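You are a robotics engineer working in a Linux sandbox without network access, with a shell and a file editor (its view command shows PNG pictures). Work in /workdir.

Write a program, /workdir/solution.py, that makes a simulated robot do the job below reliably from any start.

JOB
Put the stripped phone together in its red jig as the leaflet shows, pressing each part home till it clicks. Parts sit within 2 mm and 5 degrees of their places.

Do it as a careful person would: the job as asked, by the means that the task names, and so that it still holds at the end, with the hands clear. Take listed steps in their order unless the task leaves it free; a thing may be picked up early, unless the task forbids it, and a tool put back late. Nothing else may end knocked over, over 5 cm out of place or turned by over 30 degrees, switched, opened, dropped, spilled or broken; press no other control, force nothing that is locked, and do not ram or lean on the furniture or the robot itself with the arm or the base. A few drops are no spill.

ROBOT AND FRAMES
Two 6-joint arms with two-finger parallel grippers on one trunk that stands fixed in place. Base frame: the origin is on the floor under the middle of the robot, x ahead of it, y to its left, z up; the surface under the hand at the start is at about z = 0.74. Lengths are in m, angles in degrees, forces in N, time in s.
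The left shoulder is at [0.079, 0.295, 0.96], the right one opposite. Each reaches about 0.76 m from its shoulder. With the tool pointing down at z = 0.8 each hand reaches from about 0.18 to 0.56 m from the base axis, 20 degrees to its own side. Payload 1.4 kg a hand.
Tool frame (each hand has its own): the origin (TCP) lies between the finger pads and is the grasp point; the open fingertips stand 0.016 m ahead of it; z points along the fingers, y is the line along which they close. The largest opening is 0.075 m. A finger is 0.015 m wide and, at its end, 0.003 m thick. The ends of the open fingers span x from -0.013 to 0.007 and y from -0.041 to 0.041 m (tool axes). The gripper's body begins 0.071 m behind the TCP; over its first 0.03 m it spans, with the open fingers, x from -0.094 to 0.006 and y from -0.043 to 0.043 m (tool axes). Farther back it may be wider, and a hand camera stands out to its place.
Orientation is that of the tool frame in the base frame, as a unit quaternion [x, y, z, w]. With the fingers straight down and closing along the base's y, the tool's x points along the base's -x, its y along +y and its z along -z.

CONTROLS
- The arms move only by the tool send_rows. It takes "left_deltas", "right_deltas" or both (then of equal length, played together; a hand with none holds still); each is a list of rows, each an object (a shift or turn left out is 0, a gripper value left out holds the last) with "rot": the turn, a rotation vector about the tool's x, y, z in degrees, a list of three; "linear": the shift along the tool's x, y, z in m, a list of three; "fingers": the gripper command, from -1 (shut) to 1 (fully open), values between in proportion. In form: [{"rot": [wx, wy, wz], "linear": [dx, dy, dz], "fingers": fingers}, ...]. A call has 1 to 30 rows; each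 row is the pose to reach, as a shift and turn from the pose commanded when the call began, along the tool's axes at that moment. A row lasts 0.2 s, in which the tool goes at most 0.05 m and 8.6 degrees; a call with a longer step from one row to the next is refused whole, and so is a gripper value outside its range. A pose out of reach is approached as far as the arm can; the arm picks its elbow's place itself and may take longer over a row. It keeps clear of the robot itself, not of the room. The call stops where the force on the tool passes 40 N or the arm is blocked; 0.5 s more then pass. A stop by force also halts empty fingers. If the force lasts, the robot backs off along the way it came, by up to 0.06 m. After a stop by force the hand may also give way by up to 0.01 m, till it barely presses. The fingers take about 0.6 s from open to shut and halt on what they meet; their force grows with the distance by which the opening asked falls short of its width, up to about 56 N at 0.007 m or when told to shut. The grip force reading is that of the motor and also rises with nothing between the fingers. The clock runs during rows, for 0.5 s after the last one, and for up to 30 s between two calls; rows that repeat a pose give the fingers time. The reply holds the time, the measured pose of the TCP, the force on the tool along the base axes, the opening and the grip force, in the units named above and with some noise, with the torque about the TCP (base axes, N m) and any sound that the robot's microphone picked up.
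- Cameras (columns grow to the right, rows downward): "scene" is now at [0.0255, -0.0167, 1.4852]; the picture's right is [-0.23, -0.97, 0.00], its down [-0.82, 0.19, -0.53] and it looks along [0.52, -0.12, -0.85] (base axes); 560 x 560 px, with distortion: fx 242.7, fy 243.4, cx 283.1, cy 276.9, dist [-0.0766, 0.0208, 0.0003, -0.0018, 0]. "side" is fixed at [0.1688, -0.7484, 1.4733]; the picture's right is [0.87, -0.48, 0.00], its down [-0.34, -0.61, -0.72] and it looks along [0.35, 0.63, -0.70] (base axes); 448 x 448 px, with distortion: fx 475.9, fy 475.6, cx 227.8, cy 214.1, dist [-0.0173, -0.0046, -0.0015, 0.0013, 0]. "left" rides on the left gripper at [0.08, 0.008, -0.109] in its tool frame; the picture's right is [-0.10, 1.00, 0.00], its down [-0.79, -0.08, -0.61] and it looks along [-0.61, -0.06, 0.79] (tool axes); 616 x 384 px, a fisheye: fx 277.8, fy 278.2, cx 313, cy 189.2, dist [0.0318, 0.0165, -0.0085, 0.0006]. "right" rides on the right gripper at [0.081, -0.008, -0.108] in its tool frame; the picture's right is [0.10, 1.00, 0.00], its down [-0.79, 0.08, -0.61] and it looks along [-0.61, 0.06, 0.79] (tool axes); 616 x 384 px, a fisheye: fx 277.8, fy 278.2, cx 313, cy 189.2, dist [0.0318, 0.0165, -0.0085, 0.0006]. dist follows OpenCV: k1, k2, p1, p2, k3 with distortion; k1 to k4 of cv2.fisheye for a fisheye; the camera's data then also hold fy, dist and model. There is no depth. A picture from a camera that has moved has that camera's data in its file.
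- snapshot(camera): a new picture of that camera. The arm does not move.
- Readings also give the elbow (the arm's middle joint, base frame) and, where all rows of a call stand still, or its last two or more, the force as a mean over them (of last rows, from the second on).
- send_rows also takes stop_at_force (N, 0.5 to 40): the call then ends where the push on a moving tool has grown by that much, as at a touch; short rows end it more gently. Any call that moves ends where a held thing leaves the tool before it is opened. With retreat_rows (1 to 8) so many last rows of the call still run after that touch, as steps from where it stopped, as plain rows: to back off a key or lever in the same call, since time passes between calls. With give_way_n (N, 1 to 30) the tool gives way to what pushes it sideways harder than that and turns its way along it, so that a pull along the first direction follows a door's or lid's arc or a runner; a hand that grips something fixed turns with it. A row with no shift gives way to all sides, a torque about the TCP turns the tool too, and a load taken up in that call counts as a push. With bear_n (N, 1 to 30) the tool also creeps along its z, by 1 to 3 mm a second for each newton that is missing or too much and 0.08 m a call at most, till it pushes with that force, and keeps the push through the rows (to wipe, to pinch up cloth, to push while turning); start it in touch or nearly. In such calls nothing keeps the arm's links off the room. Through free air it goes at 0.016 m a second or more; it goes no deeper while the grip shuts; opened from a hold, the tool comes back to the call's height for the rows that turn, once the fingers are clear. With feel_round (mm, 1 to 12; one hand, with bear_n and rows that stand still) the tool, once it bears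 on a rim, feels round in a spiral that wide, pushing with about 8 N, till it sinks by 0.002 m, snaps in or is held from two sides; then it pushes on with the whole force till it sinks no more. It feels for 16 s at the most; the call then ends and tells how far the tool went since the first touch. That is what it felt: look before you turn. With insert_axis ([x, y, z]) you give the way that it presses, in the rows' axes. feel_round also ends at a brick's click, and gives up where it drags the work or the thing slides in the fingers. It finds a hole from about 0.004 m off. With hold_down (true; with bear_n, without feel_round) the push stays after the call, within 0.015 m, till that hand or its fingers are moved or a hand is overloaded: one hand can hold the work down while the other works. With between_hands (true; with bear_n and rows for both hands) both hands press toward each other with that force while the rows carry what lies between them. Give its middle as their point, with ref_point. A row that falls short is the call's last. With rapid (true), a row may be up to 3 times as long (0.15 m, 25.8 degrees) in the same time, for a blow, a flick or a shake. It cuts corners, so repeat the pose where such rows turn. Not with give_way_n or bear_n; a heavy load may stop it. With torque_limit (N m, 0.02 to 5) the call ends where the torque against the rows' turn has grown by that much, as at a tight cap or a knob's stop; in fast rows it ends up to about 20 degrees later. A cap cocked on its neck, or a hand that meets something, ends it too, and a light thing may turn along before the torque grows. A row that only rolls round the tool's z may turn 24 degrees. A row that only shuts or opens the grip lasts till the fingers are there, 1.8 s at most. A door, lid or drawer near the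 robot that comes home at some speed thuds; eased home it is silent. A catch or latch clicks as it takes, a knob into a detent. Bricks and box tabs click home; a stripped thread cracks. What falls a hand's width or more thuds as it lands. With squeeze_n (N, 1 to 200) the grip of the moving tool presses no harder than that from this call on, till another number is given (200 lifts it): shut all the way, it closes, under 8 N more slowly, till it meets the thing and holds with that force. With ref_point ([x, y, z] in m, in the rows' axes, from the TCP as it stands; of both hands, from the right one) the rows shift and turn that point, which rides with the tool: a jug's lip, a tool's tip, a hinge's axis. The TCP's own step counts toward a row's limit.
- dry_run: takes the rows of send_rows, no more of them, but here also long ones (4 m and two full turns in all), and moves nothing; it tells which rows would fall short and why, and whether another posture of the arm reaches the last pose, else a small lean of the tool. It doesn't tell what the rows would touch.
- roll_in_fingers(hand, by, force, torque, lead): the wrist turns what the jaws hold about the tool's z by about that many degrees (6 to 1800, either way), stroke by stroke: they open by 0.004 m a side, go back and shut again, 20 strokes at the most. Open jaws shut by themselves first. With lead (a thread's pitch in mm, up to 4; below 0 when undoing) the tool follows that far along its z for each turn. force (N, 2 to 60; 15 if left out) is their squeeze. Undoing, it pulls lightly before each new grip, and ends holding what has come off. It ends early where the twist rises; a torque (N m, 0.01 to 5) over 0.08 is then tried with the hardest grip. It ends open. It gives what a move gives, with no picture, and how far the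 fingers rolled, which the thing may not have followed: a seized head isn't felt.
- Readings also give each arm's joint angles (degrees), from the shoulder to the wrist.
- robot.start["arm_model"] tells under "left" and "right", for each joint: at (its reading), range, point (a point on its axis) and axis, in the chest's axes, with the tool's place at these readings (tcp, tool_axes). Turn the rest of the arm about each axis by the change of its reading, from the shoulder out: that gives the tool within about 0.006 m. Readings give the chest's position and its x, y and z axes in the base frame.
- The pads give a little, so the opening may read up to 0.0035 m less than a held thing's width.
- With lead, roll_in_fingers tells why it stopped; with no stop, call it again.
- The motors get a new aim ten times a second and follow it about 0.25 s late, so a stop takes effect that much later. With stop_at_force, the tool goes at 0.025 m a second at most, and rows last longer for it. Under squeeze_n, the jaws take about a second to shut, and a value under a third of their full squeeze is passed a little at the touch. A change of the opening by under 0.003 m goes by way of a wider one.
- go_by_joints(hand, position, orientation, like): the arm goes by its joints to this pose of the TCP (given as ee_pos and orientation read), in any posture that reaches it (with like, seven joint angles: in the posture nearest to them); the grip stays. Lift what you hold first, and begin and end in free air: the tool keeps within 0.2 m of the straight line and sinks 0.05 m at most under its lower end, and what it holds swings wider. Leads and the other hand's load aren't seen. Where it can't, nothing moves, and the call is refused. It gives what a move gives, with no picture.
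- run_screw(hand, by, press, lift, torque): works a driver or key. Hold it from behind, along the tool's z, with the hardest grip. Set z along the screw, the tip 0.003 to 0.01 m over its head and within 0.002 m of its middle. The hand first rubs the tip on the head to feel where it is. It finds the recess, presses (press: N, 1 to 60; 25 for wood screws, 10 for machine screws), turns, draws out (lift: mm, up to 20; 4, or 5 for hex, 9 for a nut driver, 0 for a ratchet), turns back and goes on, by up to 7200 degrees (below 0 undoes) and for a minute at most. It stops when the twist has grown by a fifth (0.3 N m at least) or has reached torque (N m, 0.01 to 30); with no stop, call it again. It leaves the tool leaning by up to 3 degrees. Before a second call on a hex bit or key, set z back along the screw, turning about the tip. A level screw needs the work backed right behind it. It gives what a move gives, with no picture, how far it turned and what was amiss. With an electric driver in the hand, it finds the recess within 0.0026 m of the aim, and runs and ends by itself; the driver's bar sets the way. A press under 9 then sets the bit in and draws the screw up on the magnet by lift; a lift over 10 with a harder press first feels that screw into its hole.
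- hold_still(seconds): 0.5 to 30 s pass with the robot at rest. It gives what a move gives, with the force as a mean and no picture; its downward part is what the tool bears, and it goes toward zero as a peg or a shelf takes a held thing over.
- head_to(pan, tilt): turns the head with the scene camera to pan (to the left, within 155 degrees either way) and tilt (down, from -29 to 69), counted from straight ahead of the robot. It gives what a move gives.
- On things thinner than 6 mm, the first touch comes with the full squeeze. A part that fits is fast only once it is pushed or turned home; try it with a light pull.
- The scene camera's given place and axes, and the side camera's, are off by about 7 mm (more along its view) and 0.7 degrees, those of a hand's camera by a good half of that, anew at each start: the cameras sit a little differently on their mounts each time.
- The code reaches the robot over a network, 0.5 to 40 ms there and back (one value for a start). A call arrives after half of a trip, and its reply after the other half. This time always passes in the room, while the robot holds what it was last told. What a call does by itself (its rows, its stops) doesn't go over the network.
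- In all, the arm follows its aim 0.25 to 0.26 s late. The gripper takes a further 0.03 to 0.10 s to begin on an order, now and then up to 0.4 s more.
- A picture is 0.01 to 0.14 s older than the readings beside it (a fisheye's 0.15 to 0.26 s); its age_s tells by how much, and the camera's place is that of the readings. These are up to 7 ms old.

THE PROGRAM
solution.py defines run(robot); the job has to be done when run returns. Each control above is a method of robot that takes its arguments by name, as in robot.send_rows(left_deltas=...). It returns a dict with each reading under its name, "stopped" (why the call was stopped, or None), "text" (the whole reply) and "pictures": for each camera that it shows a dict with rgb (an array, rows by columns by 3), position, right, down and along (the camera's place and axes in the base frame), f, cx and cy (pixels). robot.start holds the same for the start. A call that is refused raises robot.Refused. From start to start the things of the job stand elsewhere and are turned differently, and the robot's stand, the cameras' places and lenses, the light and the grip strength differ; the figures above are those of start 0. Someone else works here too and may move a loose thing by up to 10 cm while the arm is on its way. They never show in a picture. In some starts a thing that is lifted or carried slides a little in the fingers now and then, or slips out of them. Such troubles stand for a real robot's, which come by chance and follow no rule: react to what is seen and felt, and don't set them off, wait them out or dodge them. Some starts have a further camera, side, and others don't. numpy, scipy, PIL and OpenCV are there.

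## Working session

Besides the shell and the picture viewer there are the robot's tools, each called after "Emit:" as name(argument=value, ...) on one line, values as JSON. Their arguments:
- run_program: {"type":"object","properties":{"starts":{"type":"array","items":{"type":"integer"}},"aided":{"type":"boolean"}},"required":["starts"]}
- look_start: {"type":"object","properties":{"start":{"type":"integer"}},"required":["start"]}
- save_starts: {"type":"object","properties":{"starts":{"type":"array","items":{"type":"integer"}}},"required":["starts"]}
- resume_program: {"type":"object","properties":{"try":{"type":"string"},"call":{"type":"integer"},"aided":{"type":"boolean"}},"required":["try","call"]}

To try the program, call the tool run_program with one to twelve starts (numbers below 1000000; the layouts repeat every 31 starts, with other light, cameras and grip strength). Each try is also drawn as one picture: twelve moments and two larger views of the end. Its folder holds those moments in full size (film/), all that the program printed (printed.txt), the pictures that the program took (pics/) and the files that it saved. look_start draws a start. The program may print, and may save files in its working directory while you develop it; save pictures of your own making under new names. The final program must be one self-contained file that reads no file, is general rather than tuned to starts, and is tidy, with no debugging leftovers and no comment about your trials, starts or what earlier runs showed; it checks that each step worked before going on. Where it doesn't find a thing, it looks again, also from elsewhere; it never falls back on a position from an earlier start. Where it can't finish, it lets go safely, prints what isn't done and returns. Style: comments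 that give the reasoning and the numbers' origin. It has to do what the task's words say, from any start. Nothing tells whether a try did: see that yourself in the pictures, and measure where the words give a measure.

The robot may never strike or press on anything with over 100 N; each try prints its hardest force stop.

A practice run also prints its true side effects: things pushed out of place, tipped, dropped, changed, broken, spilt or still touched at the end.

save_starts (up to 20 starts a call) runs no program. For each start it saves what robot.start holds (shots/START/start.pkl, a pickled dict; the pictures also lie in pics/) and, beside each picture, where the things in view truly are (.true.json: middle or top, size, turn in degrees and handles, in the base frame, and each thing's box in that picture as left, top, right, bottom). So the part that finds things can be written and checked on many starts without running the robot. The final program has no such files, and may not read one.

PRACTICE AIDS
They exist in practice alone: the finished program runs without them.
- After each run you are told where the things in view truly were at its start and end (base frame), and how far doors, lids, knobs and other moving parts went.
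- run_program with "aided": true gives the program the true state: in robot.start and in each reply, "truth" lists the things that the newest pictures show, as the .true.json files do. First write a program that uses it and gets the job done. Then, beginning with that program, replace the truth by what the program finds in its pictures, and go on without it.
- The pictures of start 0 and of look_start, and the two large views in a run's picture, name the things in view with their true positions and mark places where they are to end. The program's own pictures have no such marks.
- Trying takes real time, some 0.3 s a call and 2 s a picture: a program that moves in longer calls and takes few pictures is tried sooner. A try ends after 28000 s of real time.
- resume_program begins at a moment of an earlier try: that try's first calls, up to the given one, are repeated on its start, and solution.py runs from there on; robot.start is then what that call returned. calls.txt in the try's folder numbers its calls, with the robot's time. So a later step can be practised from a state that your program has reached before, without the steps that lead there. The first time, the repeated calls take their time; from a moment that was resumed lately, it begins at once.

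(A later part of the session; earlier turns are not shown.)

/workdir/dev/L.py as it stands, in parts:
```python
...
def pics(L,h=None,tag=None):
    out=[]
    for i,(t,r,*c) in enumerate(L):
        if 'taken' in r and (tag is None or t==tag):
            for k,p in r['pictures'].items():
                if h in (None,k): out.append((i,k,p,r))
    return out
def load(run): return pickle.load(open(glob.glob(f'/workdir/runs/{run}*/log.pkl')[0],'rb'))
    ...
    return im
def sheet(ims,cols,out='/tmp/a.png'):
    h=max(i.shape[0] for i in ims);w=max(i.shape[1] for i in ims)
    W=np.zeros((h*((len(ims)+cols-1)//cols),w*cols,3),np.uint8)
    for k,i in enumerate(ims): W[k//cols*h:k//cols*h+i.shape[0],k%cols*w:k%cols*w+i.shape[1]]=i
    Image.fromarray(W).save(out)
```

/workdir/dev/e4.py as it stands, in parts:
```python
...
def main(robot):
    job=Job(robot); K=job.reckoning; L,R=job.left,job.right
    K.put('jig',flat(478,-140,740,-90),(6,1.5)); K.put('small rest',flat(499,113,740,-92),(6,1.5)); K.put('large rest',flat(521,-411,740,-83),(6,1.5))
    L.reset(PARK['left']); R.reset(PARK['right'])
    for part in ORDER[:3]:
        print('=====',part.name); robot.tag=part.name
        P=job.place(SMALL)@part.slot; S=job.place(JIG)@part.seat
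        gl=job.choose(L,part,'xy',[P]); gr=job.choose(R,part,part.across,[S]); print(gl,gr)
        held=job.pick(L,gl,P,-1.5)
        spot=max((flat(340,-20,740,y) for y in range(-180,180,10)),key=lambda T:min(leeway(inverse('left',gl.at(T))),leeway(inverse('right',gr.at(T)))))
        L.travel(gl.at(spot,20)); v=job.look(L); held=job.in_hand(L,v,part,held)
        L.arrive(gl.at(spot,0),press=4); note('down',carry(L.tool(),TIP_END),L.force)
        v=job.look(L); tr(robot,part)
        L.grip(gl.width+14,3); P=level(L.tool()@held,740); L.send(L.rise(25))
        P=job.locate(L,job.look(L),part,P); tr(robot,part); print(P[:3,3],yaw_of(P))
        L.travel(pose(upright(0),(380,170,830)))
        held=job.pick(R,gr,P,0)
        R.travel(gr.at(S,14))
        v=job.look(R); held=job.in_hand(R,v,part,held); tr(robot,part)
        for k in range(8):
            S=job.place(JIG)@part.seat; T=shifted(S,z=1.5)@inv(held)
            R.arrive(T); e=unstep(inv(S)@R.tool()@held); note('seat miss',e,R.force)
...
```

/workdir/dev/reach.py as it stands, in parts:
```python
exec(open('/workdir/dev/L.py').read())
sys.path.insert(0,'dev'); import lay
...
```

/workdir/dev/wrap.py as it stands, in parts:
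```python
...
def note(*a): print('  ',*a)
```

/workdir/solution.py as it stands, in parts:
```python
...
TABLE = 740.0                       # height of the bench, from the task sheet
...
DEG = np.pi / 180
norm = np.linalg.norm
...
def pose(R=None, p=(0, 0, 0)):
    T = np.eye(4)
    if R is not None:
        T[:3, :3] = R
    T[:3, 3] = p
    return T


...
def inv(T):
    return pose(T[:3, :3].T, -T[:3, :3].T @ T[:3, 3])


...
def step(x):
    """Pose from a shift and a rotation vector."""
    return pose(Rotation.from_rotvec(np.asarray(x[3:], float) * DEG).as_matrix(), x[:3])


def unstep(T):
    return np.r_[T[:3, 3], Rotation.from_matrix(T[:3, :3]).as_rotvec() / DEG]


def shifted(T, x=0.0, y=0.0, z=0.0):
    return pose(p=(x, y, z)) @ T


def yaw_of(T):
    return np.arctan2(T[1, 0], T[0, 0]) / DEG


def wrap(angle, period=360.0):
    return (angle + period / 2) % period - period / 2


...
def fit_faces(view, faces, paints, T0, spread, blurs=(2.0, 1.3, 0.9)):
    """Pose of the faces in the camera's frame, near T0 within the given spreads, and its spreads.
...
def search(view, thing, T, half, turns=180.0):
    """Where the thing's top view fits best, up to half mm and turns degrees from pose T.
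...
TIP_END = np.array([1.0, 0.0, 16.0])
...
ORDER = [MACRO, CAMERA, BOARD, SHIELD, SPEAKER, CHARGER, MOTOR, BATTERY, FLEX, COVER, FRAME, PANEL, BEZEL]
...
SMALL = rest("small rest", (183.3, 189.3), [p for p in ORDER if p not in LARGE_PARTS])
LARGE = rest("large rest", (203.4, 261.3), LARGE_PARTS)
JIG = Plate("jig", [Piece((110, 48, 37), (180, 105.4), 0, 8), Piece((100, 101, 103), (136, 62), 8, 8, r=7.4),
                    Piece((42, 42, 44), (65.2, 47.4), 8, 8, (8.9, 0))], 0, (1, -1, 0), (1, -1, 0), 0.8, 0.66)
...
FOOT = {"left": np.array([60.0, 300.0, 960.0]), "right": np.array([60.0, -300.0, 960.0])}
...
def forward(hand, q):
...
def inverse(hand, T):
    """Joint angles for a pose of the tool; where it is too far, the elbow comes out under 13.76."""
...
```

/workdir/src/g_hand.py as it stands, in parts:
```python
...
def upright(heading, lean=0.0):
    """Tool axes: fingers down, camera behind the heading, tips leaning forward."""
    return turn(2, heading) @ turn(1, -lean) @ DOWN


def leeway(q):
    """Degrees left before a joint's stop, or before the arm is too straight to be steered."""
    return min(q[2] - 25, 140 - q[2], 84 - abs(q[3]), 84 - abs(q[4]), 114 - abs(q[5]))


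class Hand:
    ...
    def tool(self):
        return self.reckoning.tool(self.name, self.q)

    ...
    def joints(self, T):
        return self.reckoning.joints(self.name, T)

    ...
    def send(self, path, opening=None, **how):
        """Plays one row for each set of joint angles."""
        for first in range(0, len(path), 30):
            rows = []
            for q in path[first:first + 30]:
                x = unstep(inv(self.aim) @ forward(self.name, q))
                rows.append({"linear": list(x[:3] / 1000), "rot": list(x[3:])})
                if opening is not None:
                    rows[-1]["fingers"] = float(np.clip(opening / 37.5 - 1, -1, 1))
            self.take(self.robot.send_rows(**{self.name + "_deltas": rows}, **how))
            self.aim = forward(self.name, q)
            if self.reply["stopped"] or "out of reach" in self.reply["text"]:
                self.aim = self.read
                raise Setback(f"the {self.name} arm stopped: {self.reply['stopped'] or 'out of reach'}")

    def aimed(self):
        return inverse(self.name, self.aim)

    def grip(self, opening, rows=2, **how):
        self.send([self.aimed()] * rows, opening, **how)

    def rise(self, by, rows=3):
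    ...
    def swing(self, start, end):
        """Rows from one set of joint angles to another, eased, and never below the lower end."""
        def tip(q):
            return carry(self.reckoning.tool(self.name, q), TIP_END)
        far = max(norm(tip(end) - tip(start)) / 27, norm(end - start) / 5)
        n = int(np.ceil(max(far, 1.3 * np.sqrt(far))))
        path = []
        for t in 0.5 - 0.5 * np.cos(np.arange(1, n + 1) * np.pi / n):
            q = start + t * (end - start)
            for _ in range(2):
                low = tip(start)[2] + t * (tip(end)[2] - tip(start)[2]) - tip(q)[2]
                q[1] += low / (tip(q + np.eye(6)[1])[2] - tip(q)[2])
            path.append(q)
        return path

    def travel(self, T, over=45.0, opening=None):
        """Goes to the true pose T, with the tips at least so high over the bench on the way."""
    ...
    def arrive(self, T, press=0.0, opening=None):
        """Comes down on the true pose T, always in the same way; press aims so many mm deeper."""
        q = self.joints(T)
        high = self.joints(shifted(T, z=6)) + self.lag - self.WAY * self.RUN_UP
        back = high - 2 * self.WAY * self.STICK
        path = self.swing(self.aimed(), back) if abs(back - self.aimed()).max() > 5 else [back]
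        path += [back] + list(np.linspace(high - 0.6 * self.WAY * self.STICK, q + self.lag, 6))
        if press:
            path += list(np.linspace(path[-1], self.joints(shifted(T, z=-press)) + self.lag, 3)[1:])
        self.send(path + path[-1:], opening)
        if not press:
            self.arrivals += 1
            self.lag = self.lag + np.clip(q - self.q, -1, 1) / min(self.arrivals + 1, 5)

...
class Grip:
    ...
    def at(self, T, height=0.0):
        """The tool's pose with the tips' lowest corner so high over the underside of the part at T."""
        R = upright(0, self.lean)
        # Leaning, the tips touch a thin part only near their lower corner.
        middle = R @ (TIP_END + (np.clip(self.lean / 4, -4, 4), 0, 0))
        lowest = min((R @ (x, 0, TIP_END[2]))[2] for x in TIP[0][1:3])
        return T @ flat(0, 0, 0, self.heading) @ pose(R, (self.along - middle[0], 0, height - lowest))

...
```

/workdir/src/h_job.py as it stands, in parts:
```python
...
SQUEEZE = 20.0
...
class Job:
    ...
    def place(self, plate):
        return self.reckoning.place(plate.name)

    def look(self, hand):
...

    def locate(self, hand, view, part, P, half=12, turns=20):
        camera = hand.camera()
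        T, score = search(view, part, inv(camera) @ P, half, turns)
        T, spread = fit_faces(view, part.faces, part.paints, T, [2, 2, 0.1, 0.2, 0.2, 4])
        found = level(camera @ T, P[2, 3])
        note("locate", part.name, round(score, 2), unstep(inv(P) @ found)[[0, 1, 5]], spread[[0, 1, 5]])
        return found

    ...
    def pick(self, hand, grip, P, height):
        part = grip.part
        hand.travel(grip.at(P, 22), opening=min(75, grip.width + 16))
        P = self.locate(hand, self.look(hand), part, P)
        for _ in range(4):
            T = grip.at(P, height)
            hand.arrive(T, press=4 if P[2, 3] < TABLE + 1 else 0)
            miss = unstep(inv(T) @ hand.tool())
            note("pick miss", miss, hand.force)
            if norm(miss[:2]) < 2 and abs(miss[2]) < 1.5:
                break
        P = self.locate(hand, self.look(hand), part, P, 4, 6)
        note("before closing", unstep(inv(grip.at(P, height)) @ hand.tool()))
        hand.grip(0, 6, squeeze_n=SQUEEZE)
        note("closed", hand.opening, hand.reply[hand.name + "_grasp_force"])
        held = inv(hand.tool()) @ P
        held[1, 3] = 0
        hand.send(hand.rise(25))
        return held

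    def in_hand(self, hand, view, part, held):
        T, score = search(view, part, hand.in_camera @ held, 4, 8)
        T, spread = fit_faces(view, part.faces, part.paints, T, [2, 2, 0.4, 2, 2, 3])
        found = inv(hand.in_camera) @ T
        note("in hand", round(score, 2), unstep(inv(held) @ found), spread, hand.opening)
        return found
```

Emit:
run_program(starts=[0], aided=true)

```text
start 0: the program crashed; ended at 31 s after 18 calls; force stops 0; side effects: none; picture: runs/012_start0/film.png
truly, at the start (base frame, m): main camera middle [0.437, 0.115, 0.755], turned -92.0 degrees; macro camera middle [0.435, 0.053, 0.755], turned -92.0 degrees; green main board middle [0.493, 0.175, 0.755], turned -92.0 degrees; copper shield middle [0.553, 0.049, 0.754], turned -92.0 degrees; blue charging board middle [0.489, 0.051, 0.754], turned -92.0 degrees; black loudspeaker middle [0.557, 0.173, 0.755], turned -92.0 degrees; white phone battery middle [0.424, -0.37, 0.755], turned -83.0 degrees; orange flex strip middle [0.436, -0.475, 0.754], turned -83.0 degrees; black board cover middle [0.553, 0.111, 0.756], turned -92.0 degrees; silver inner frame middle [0.517, -0.411, 0.756], turned -83.0 degrees; grey back panel middle [0.612, -0.4, 0.754], turned -83.0 degrees; twin lens bezel middle [0.491, 0.113, 0.754], turned -92.0 degrees; small parts rest middle [0.499, 0.113, 0.746], turned -92.0 degrees; bare chassis middle [0.478, -0.14, 0.75], turned -90.0 degrees; orange plug middle [0.379, 0.523, 0.745], turned -90.0 degrees
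truly, at the end (base frame, m): main camera middle [0.437, 0.116, 0.755], turned -92.0 degrees; macro camera middle [0.338, -0.019, 0.742], turned -60.0 degrees; green main board middle [0.493, 0.176, 0.755], turned -92.0 degrees; copper shield middle [0.553, 0.049, 0.754], turned -92.0 degrees; vibration motor middle [0.439, 0.178, 0.755], turned -92.0 degrees; blue charging board middle [0.489, 0.052, 0.754], turned -92.0 degrees; black loudspeaker middle [0.557, 0.173, 0.755], turned -92.0 degrees; white phone battery middle [0.424, -0.37, 0.755], turned -83.0 degrees; orange flex strip middle [0.436, -0.475, 0.754], turned -83.0 degrees; black board cover middle [0.553, 0.111, 0.756], turned -92.0 degrees; silver inner frame middle [0.517, -0.411, 0.756], turned -83.0 degrees; grey back panel middle [0.612, -0.4, 0.754], turned -83.0 degrees; twin lens bezel middle [0.491, 0.114, 0.754], turned -92.0 degrees; small parts rest middle [0.499, 0.113, 0.746], turned -92.0 degrees; bare chassis middle [0.478, -0.14, 0.75], turned -90.0 degrees; large parts rest middle [0.521, -0.411, 0.746], turned -83.0 degrees
===== macro camera
Grip(90, 0, 0) Grip(180, 0, 0)
   look left ['small rest', 'jig'] innov [-0.1   2.08  0.46]
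   locate macro camera 0.56 [ 1.52 -0.95 -1.12] [0.06 0.09 0.91]
   pick miss [ 0.01 -0.68 -2.38  0.06  0.2  -0.11] [-0.2 -0.1  0.5]
   pick miss [-0.53  0.06 -0.55 -0.2  -0.36  0.01] [-0.5 -0.6  0.6]
   look left ['small rest', 'jig'] innov [-0.55 -1.76 -0.19]
   locate macro camera 0.38 [0.31 1.2  0.79] [0.08 0.11 1.06]
   before closing [ 1.16 -1.42 -0.36 -0.2  -0.45  1.33]
   closed 8.200000000000001 36.0
   look left ['jig', 'small rest'] innov [ 1.19  2.7  -2.59]
   in hand 0.21 [-0.05 -1.41 -0.08 -1.1   0.68  1.12] [0.17 0.28 0.38 1.49 1.77 1.7 ] 8.200000000000001
   down [339.22 -19.54 738.26] [-0.5  0.8  4.2]
   look left ['jig'] innov [-0.54 -1.3  -0.41]
      TRUTH ([0.339, -0.02, 0.747], -59.0, 1, [0.744, 0.749])
   look left ['jig', 'small rest'] innov [-0.43 -0.41  0.62]
   locate macro camera 0.44 [ 3.5  -2.2  -0.58] [0.06 0.07 0.69]
      TRUTH ([0.338, -0.019, 0.742], -60.0, 0, [0.74, 0.745])
[336.96 -20.66 740.  ] -58.355426432718254
real time 40 {'go_by_joints': (2, 2), 'send_rows': (10, 26), 'snapshot': (5, 10)} clock 30.7
Traceback (most recent call last):
  File "solution.py", line 923, in run
    try: main(p)
         ~~~~^^^
  File "solution.py", line 949, in main
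    held=job.pick(R,gr,P,0)
  File "solution.py", line 877, in pick
    hand.travel(grip.at(P, 22), opening=min(75, grip.width + 16))
    ~~~~~~~~~~~^^^^^^^^^^^^^^^^^^^^^^^^^^^^^^^^^^^^^^^^^^^^^^^^^^
  File "solution.py", line 763, in travel
    self.send(path + path[-1:], opening)
    ~~~~~~~~~^^^^^^^^^^^^^^^^^^^^^^^^^^^
  File "solution.py", line 720, in send
    self.take(self.robot.send_rows(**{self.name + "_deltas": rows}, **how))
              ~~~~~~~~~~~~~~~~~~~~^^^^^^^^^^^^^^^^^^^^^^^^^^^^^^^^^^^^^^^^
  File "solution.py", line 912, in g
    t=time.time(); r=f(**kw); s.n+=1; s._truth(r)
                     ~^^^^^^
Refused: row 7 steps farther than a row can; nothing moved
```

```bash
cd /workdir; cat > dev/show.py <<'E'
exec(open('/workdir/dev/L.py').read())
# show.py run first last [cols] : crops round the fingertips
L=load(sys.argv[1]); a,b=int(sys.argv[2]),int(sys.argv[3]); cols=int(sys.argv[4]) if len(sys.argv)>4 else 3
box=eval(sys.argv[5]) if len(sys.argv)>5 else (243,110,383,210)
ims=[]
for i,h,p,r in pics(L):
    if a<=i<=b and h in('left','right'):
        x0,y0,x1,y1=box; sc=max(1,int(1700/cols/(x1-x0)))
        im=cv2.resize((255*(p['rgb'][y0:y1,x0:x1]/255.)**.75).astype(np.uint8),None,fx=sc,fy=sc,interpolation=cv2.INTER_CUBIC)
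        cv2.putText(im,'%d %s'%(i,h),(5,18),0,.6,(255,255,0),2); ims.append(im)
import os
if os.path.exists('/tmp/a.png'): os.remove('/tmp/a.png')
sheet(ims,cols)
E
python3 dev/show.py 012 0 100; cat runs/012*/calls.txt
```

```text
1 1.2 s go_by_joints
2 2.5 s go_by_joints
3 6.7 s send_rows
4 6.8 s snapshot
5 9.5 s send_rows
6 11.8 s send_rows
7 11.9 s snapshot
8 15.0 s send_rows
9 16.1 s send_rows
10 20.3 s send_rows
11 20.4 s snapshot
12 23.5 s send_rows
13 23.5 s snapshot
14 25.1 s send_rows
15 26.3 s send_rows
16 26.4 s snapshot
17 30.7 s send_rows
```

View /tmp/a.png

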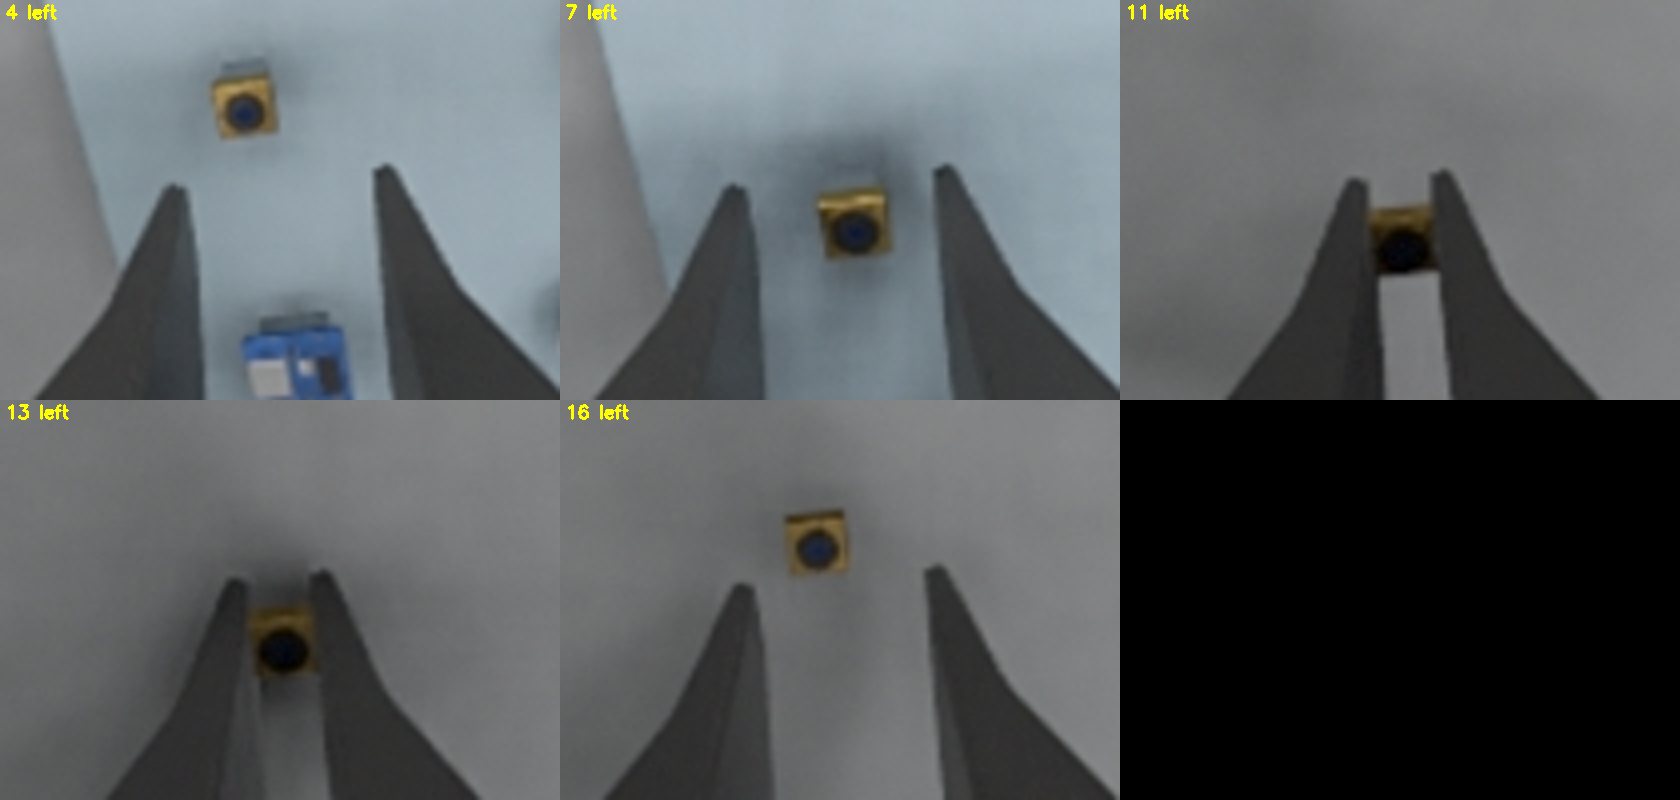

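```bash
cd /workdir; cat > /tmp/t.py <<'E'
exec(open('/workdir/dev/L.py').read())
L=load('012')
for i,(t,r,c) in enumerate(L):
    print(i,c and c[0],np.array(r['left_ee_pos'])*1e3,r['left_force'],r['left_grip_width'],r['left_grasp_force'],[ (t['centre'],t['foot_top_z']) for t in r.get('truth',[]) if t['name']=='macro camera'] if c and c[0]=='snapshot' else '')
E
python3 /tmp/t.py
```

```text
0 None [323. 229. 959.] [-0.2, -0.1, -0.4] 0.0751 0.0 
1 go_by_joints [333.4 279.6 865.2] [0.7, -0.4, 1.0] 0.0751 0.1 
2 go_by_joints [333.  279.7 864.9] [0.7, 0.1, 1.4] 0.0751 0.0 
3 send_rows [438.1  55.2 797.1] [-1.8, 1.2, 0.4] 0.0239 0.0 
4 snapshot [438.1  55.2 797.1] [-1.8, 1.2, 0.4] 0.0239 0.0 [([0.435, 0.053, 0.755], [0.753, 0.758])]
5 send_rows [434.8  48.6 769.4] [-0.2, -0.1, 0.5] 0.0239 0.0 
6 send_rows [435.4  49.3 767.6] [-0.5, -0.6, 0.6] 0.0239 0.1 
7 snapshot [435.4  49.3 767.6] [-0.5, -0.6, 0.6] 0.0239 0.1 [([0.435, 0.053, 0.755], [0.753, 0.758])]
8 send_rows [434.1  50.5 764.5] [-2.8, 1.5, 1.5] 0.0082 36.0 
9 send_rows [433.1  50.7 786. ] [0.3, -0.8, -1.8] 0.0082 36.0 
10 send_rows [345.9 -20.8 783.3] [-0.5, -0.1, 0.1] 0.0082 36.5 
11 snapshot [345.9 -20.8 783.3] [-0.5, -0.1, 0.1] 0.0082 36.5 [([0.346, -0.017, 0.774], [0.772, 0.776])]
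12 send_rows [341.  -22.5 755.9] [-0.5, 0.8, 4.2] 0.0082 36.5 
13 snapshot [341.  -22.5 755.9] [-0.5, 0.8, 4.2] 0.0082 36.5 [([0.339, -0.02, 0.747], [0.744, 0.749])]
14 send_rows [338.5 -18.9 756.1] [-0.7, 0.0, 3.0] 0.022 0.0 
15 send_rows [337.5 -19.6 779.7] [1.8, -0.7, -1.3] 0.0217 0.0 
16 snapshot [337.5 -19.6 779.7] [1.8, -0.7, -1.3] 0.0217 0.0 [([0.338, -0.019, 0.742], [0.74, 0.745])]
17 send_rows [377.5 165.3 827.6] [2.2, -0.2, -0.2] 0.0217 0.0 
```

```bash
cd /workdir; python3 - <<'E'
import re
s=open('src/g_hand.py').read()
s=s.replace("""        far = max(norm(tip(end) - tip(start)) / 27, norm(end - start) / 5)
""","""        twist = norm(unstep(inv(forward(self.name, start)) @ forward(self.name, end))[3:])
        far = max(norm(tip(end) - tip(start)) / 25, norm(end - start) / 5, twist / 4.8)
""")
s=s.replace("""    def grip(self, opening, rows=2, **how):
        self.send([self.aimed()] * rows, opening, **how)
""","""    def grip(self, opening, rows=2, press=0.0, **how):
        \"\"\"Moves the fingers, with the joints aimed where they are so that the jolt doesn't shift them.\"\"\"
        self.send([self.joints(shifted(self.tool(), z=-press))] * rows, opening, **how)
""")
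open('src/g_hand.py','w').write(s)
s=open('src/h_job.py').read()
s=s.replace("""        T, score = search(view, part, hand.in_camera @ held, 4, 8)
        T, spread = fit_faces(view, part.faces, part.paints, T, [2, 2, 0.4, 2, 2, 3])
""","""        score = 0
        T, spread = fit_faces(view, part.faces, part.paints, hand.in_camera @ held, [2, 2, 0.4, 2, 2, 3], (3, 2, 1.3, 0.9))
""")
s=s.replace("""        hand.grip(0, 6, squeeze_n=SQUEEZE)
        note("closed", hand.opening, hand.reply[hand.name + "_grasp_force"])""","""        hand.grip(0, 2, press=2 if P[2, 3] < TABLE + 1 else 0, squeeze_n=SQUEEZE)
        note("closed", hand.opening, hand.reply[hand.name + "_grasp_force"], unstep(inv(grip.at(P, height)) @ hand.tool()))""")
open('src/h_job.py','w').write(s)
E
sed -i 's/L.grip(gl.width+14,3)/L.grip(gl.width+14,2,press=2)/' dev/e4.py
cat src/*.py dev/wrap.py dev/e4.py > solution.py
```

```text
(no output)
```

Emit:
run_program(starts=[0], aided=true)

```text
start 0: the program crashed; ended at 52 s after 29 calls; force stops 0; side effects: none; picture: runs/013_start0/film.png
truly, at the start (base frame, m): main camera middle [0.437, 0.115, 0.755], turned -92.0 degrees; macro camera middle [0.435, 0.053, 0.755], turned -92.0 degrees; green main board middle [0.493, 0.175, 0.755], turned -92.0 degrees; copper shield middle [0.553, 0.049, 0.754], turned -92.0 degrees; blue charging board middle [0.489, 0.051, 0.754], turned -92.0 degrees; black loudspeaker middle [0.557, 0.173, 0.755], turned -92.0 degrees; white phone battery middle [0.424, -0.37, 0.755], turned -83.0 degrees; orange flex strip middle [0.436, -0.475, 0.754], turned -83.0 degrees; black board cover middle [0.553, 0.111, 0.756], turned -92.0 degrees; silver inner frame middle [0.517, -0.411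, 0.756], turned -83.0 degrees; grey back panel middle [0.612, -0.4, 0.754], turned -83.0 degrees; twin lens bezel middle [0.491, 0.113, 0.754], turned -92.0 degrees; small parts rest middle [0.499, 0.113, 0.746], turned -92.0 degrees; bare chassis middle [0.478, -0.14, 0.75], turned -90.0 degrees; orange plug middle [0.379, 0.523, 0.745], turned -90.0 degrees
truly, at the end (base frame, m): main camera middle [0.437, 0.114, 0.755], turned -92.0 degrees; macro camera middle [0.339, -0.021, 0.742], turned -60.0 degrees; green main board middle [0.493, 0.175, 0.755], turned -92.0 degrees; copper shield middle [0.553, 0.049, 0.754], turned -92.0 degrees; vibration motor middle [0.439, 0.176, 0.755], turned -92.0 degrees; blue charging board middle [0.489, 0.051, 0.754], turned -92.0 degrees; black loudspeaker middle [0.556, 0.172, 0.755], turned -91.0 degrees; white phone battery middle [0.424, -0.37, 0.755], turned -83.0 degrees; orange flex strip middle [0.436, -0.475, 0.754], turned -83.0 degrees; black board cover middle [0.553, 0.111, 0.756], turned -92.0 degrees; silver inner frame middle [0.517, -0.411, 0.756], turned -83.0 degrees; grey back panel middle [0.612, -0.4, 0.754], turned -83.0 degrees; twin lens bezel middle [0.491, 0.113, 0.754], turned -92.0 degrees; bare chassis middle [0.478, -0.14, 0.75], turned -90.0 degrees; small parts rest middle [0.499, 0.112, 0.746], turned -92.0 degrees; large parts rest middle [0.521, -0.411, 0.746], turned -83.0 degrees
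1.72 1.45] 8.8
   down [339.   -19.35 738.3 ] [ 0.4 -0.6  2.6]
   look left ['jig'] innov [-0.48 -1.09 -0.16]
      TRUTH ([0.339, -0.021, 0.745], -60.0, 12, [0.742, 0.748])
   look left ['jig', 'small rest'] innov [-1.43  1.52 -0.37]
   locate macro camera 0.43 [ 2.41 -0.99  6.75] [0.07 0.08 1.01]
      TRUTH ([0.339, -0.021, 0.742], -60.0, 0, [0.74, 0.745])
[336.52 -19.98 740.  ] -58.51643818890814
   look right ['small rest'] innov [  4.34 -26.01  14.13]
   locate macro camera 0.55 [-1.71 -5.88 -3.18] [0.11 0.1  1.39]
   pick miss [ -2.3   -8.93 -15.85   1.96   0.54  -0.25] [ 0.1  2.  12.6]
   pick miss [ -5.01  -7.11 -15.99   1.64   0.19  -0.25] [-0.7  2.5 10.9]
   pick miss [ -3.53  -8.83 -16.07   1.84   0.08  -0.25] [-0.4  1.3 10.3]
   pick miss [ -4.19  -7.36 -15.89   1.53  -0.02  -0.4 ] [-1.2  1.1 11.6]
   look right ['small rest'] innov [-4.09  6.4  -1.65]
   locate macro camera 0.6 [-1.11  1.41  2.45] [0.09 0.06 1.3 ]
   before closing [-10.17  -5.86 -14.25   1.55  -0.84   1.08]
   closed 5.8 0.1 [-10.79  -5.21 -16.38   1.55  -0.57   0.99]
   look right ['jig'] innov [ -5.72   5.7  -11.6 ]
   in hand 0 [ 2.44  0.81 -0.01  0.62 -0.19 -3.52] [0.25 0.23 0.4  1.58 1.93 1.9 ] 0.1
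      TRUTH ([0.339, -0.021, 0.742], -60.0, 0, [0.74, 0.745])
real time 77 {'go_by_joints': (2, 2), 'send_rows': (18, 48), 'snapshot': (8, 22)} clock 51.7
Traceback (most recent call last):
  File "solution.py", line 925, in run
    try: main(p)
         ~~~~^^^
  File "solution.py", line 956, in main
    R.arrive(T); e=unstep(inv(S)@R.tool()@held); note('seat miss',e,R.force)
    ~~~~~~~~^^^
  File "solution.py", line 776, in arrive
    self.send(path + path[-1:], opening)
    ~~~~~~~~~^^^^^^^^^^^^^^^^^^^^^^^^^^^
  File "solution.py", line 720, in send
    self.take(self.robot.send_rows(**{self.name + "_deltas": rows}, **how))
              ~~~~~~~~~~~~~~~~~~~~^^^^^^^^^^^^^^^^^^^^^^^^^^^^^^^^^^^^^^^^
  File "solution.py", line 914, in g
    t=time.time(); r=f(**kw); s.n+=1; s._truth(r)
                     ~^^^^^^
Refused: row 1 steps farther than a row can; nothing moved
```

```bash
cd /workdir; head -12 runs/013*/printed.txt; python3 dev/show.py 013 0 100 3 "(58,0,558,300)"
```

```text
===== macro camera
Grip(90, 0, 0) Grip(180, 0, 0)
   look left ['small rest', 'jig'] innov [0.03 1.88 0.14]
   locate macro camera 0.53 [ 1.74 -0.68 -1.11] [0.07 0.09 1.03]
   pick miss [-0.7  -0.31 -1.65  0.07 -0.08  0.02] [-0.5 -0.4  0.4]
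   pick miss [-0.1  -0.35  0.15  0.07  0.03  0.02] [ 1.3 -0.8  0.1]
   look left ['small rest', 'jig'] innov [-1.41 -1.33  0.15]
   locate macro camera 0.39 [-0.32  0.16  0.81] [0.09 0.11 1.19]
   before closing [ 1.44 -2.1  -0.01 -0.01 -0.05  1.32]
   closed 12.3 0.1 [ 2.2  -2.82 -0.21 -0.24 -0.04  1.55]
   look left ['jig', 'small rest'] innov [ 1.46  2.45 -2.56]
   in hand 0 [ 0.25 -1.2  -0.05 -2.08  2.32 -6.55] [0.15 0.28 0.38 1.22 1.72 1.45] 8.8
```

View /tmp/a.png

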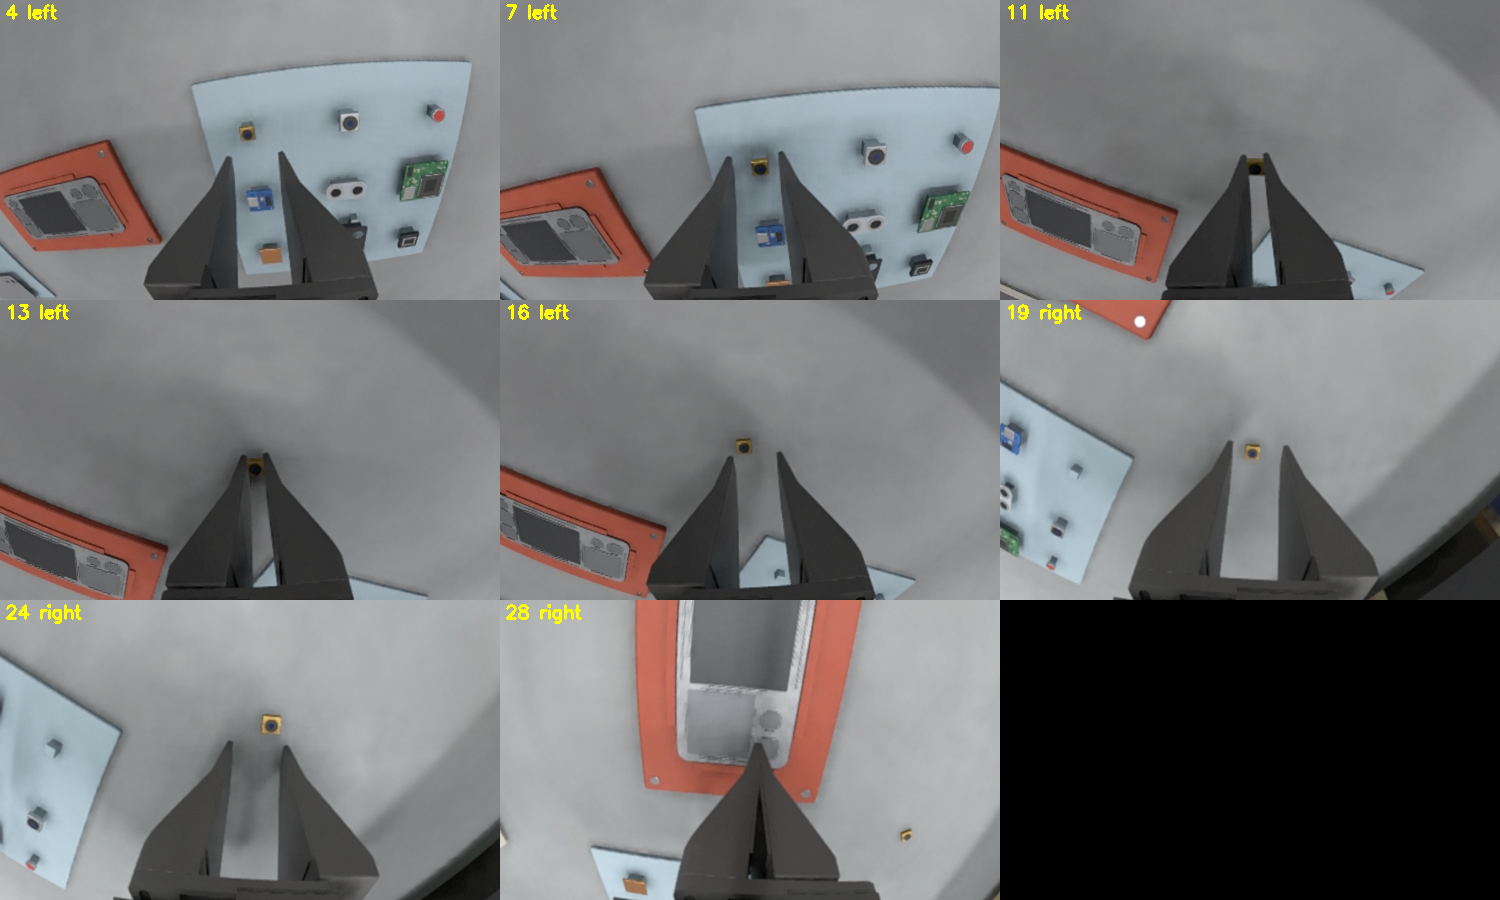

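```bash
cd /workdir; python3 - <<'E'
s=open('src/g_hand.py').read()
s=s.replace("""        path = self.swing(self.aimed(), back) if abs(back - self.aimed()).max() > 5 else [back]
        path += [back] + list(np.linspace(high - 0.6 * self.WAY * self.STICK, q + self.lag, 6))
""","""        path = self.swing(self.aimed(), back) if abs(back - self.aimed()).max() > 6 else [back]
        path += [back] + list(np.linspace(high - 0.6 * self.WAY * self.STICK, q + self.lag, 6))
""")
s=s.replace("""        for first in range(0, len(path), 30):
            rows = []
            for q in path[first:first + 30]:
                x = unstep(inv(self.aim) @ forward(self.name, q))
""","""        aims = [self.aim]
        for q in path:
            start, x = aims[-1], unstep(inv(aims[-1]) @ forward(self.name, q))
            n = int(max(norm(x[:3]) / 48, norm(x[3:]) / 8.3)) + 1
            aims += [start @ step(x * (k + 1) / n) for k in range(n)]
        for first in range(1, len(aims), 30):
            rows = []
            for aim in aims[first:first + 30]:
                x = unstep(inv(self.aim) @ aim)
""")
s=s.replace("""            self.aim = forward(self.name, q)
            if self.reply""","""            self.aim = aim
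            if self.reply""")
open('src/g_hand.py','w').write(s)
s=open('src/h_job.py').read()
s=s.replace("hand.grip(0, 2, press","hand.grip(0, 7, press")
s=s.replace("""    def locate(self""","""    def over(self, hand, point, height):
        \"\"\"A pose from which the hand's camera sees a point well: as far out as the arm allows.\"\"\"
        out = point[:2] - FOOT[hand.name][:2]
        heading = np.arctan2(out[1], out[0]) / DEG
        far = min(norm(out) + 30, 440)
        R = upright(heading, np.clip((norm(out) - far) / 8, 0, 20))
        tip = np.r_[FOOT[hand.name][:2] + out / norm(out) * far, TABLE + height]
        return pose(R, tip - R @ TIP_END)

    def locate(self""")
open('src/h_job.py','w').write(s)
s=open('dev/e4.py').read()
s=s.replace("""    for part in ORDER[:3]:""","""    for hand,plate in ((R,LARGE),(R,JIG),(L,SMALL)):
        for h in (110,60):
            hand.travel(job.over(hand,job.place(plate)[:3,3],h)); job.look(hand)
    R.travel(pose(upright(0),(380,-230,830)))
    for part in ORDER[:3]:""")
s=s.replace("key=lambda T:min(leeway(inverse('left',gl.at(T))),leeway(inverse('right',gr.at(T)))))","key=lambda T:min(leeway(inverse('left',gl.at(T))),leeway(inverse('right',gr.at(T))),20)-.05*abs(wrap(yaw_of(T)+gr.heading)))")
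open('dev/e4.py','w').write(s)
E
cat src/*.py dev/wrap.py dev/e4.py > solution.py
```

```text
(no output)
```

Emit:
run_program(starts=[0], aided=true)

```text
start 0: the program ran to its end; ended at 227 s after 134 calls; force stops 0; side effects: none; picture: runs/014_start0/film.png
truly, at the start (base frame, m): main camera middle [0.437, 0.115, 0.755], turned -92.0 degrees; macro camera middle [0.435, 0.053, 0.755], turned -92.0 degrees; green main board middle [0.493, 0.175, 0.755], turned -92.0 degrees; copper shield middle [0.553, 0.049, 0.754], turned -92.0 degrees; blue charging board middle [0.489, 0.051, 0.754], turned -92.0 degrees; black loudspeaker middle [0.557, 0.173, 0.755], turned -92.0 degrees; white phone battery middle [0.424, -0.37, 0.755], turned -83.0 degrees; orange flex strip middle [0.436, -0.475, 0.754], turned -83.0 degrees; black board cover middle [0.553, 0.111, 0.756], turned -92.0 degrees; silver inner frame middle [0.517, -0.411, 0.756], turned -83.0 degrees; grey back panel middle [0.612, -0.4, 0.754], turned -83.0 degrees; twin lens bezel middle [0.491, 0.113, 0.754], turned -92.0 degrees; small parts rest middle [0.499, 0.113, 0.746], turned -92.0 degrees; bare chassis middle [0.478, -0.14, 0.75], turned -90.0 degrees; orange plug middle [0.379, 0.523, 0.745], turned -90.0 degrees
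truly, at the end (base frame, m): main camera middle [0.46, -0.094, 0.754], turned -90.0 degrees; macro camera middle [0.46, -0.111, 0.753], turned -93.0 degrees; green main board middle [0.486, -0.095, 0.752], turned -91.0 degrees; copper shield middle [0.553, 0.049, 0.754], turned -92.0 degrees; vibration motor middle [0.439, 0.176, 0.755], turned -92.0 degrees; blue charging board middle [0.489, 0.051, 0.754], turned -92.0 degrees; black loudspeaker middle [0.557, 0.173, 0.755], turned -92.0 degrees; white phone battery middle [0.424, -0.37, 0.755], turned -83.0 degrees; orange flex strip middle [0.436, -0.475, 0.754], turned -83.0 degrees; black board cover middle [0.553, 0.111, 0.756], turned -92.0 degrees; silver inner frame middle [0.517, -0.411, 0.756], turned -83.0 degrees; grey back panel middle [0.612, -0.4, 0.754], turned -83.0 degrees; twin lens bezel middle [0.491, 0.113, 0.754], turned -92.0 degrees; bare chassis middle [0.478, -0.14, 0.75], turned -90.0 degrees; small parts rest middle [0.499, 0.112, 0.746], turned -92.0 degrees; large parts rest middle [0.521, -0.411, 0.746], turned -83.0 degrees
0.742, 0.746])
   look left ['jig', 'small rest'] innov [ 0.41  0.78 -1.63]
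   locate main board 0.54 [-4.57 -0.84 -0.  ] [0.04 0.07 0.16]
      TRUTH ([0.347, -0.017, 0.742], -89.0, 0, [0.74, 0.743])
[338.12 -20.73 740.  ] -90.52595414351065
   look right ['jig', 'small rest'] innov [-0.07  0.48  0.25]
   locate main board 0.64 [0.11 0.16 0.03] [0.03 0.07 0.15]
   pick miss [ 0.54 -0.32 -0.38  0.07  0.09 -0.05] [-1.1 -0.6  4.9]
   look right ['jig', 'small rest'] innov [0.17 0.13 0.02]
   locate main board 0.49 [-0.46  0.14 -0.09] [0.04 0.07 0.18]
   before closing [ 0.47 -0.67 -0.4  -0.    0.19 -0.04]
   closed 35.0 15.7 [ 0.1  -1.25 -1.42 -0.01  0.31 -0.04]
   look right ['jig'] innov [0.45 1.91 0.46]
   in hand 0 [-0.17  0.7   0.48  1.09  0.92  0.69] [0.06 0.18 0.31 0.41 0.73 0.33] 35.0
      TRUTH ([0.489, -0.09, 0.777], -89.0, 2, [0.775, 0.779])
   seat miss [ 0.95  0.42  1.76 -0.19 -0.03 -0.17] [-0.2 -0.4  0.6]
   seat miss [ 1.6  -0.45  1.52 -0.19 -0.25 -0.04] [ 0.2 -1.   0.9]
   seat miss [ 0.71 -2.04 -0.43 -0.29 -0.25 -0.03] [-1.2 -0.6  2. ]
   seat miss [-0.09  1.46  1.18  0.03 -0.03 -0.05] [ 0.6 -0.8  1. ]
   seat miss [ 1.1  -1.18  0.28  0.05 -0.02 -0.03] [4.  1.1 0.3]
   seat miss [-0.09 -0.91  1.66 -0.07  0.09  0.07] [0.4 0.3 0.6]
   look right ['jig'] innov [ 1.32 -2.2   0.17]
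   in hand 0 [ 0.06 -0.63  0.52  2.06 -0.54  0.43] [0.06 0.18 0.35 0.47 0.81 0.37] 35.0
   seen miss [ 2.49 -0.54  2.35  2.04 -0.54  0.15]
      TRUTH ([0.485, -0.098, 0.755], -91.0, 1, [0.753, 0.758])
   look right ['jig'] innov [-0.01  0.93 -0.27]
   locate main board 0.5 [2.46 0.42 0.9 ] [0.06 0.07 0.24]
      TRUTH ([0.485, -0.098, 0.753], -91.0, 3, [0.75, 0.756])
   look right ['jig', 'small rest'] innov [-4.39 -0.09 -4.51]
   locate main board 0.49 [ 1.39 -0.5   0.73] [0.07 0.07 0.25]
      TRUTH ([0.485, -0.098, 0.753], -91.0, 3, [0.75, 0.756])
   touch [ 0.19 -0.24  3.12 -0.05  0.08 -0.36] [-0.3 -0.1  0.6]
   bear 4 [-0.28 -0.05  4.45 -0.05  0.09 -0.37] [-0.8 -0.9  3. ]
   bear 8 [-0.28  0.22  5.54 -0.05 -0.04 -0.36] [-1.3 -1.5  7. ]
   [129 send_rows] ['heard: snap']
   bear 14 [-1.62  2.09  7.6  -0.5  -0.02 -0.35] [-3.8 -2.1 11.9]
   bear 20 [-1.78  2.77  9.23 -0.38  0.21 -0.35] [-3.6 -2.7 16.3]
   look right ['jig'] innov [4.85 1.91 2.28]
   locate main board 0.45 [-0.02 -0.74 -0.56] [0.05 0.09 0.23]
      TRUTH ([0.486, -0.095, 0.752], -91.0, 0, [0.75, 0.754])
real time 314 {'go_by_joints': (5, 6), 'send_rows': (87, 211), 'snapshot': (42, 78)} clock 226.7
```

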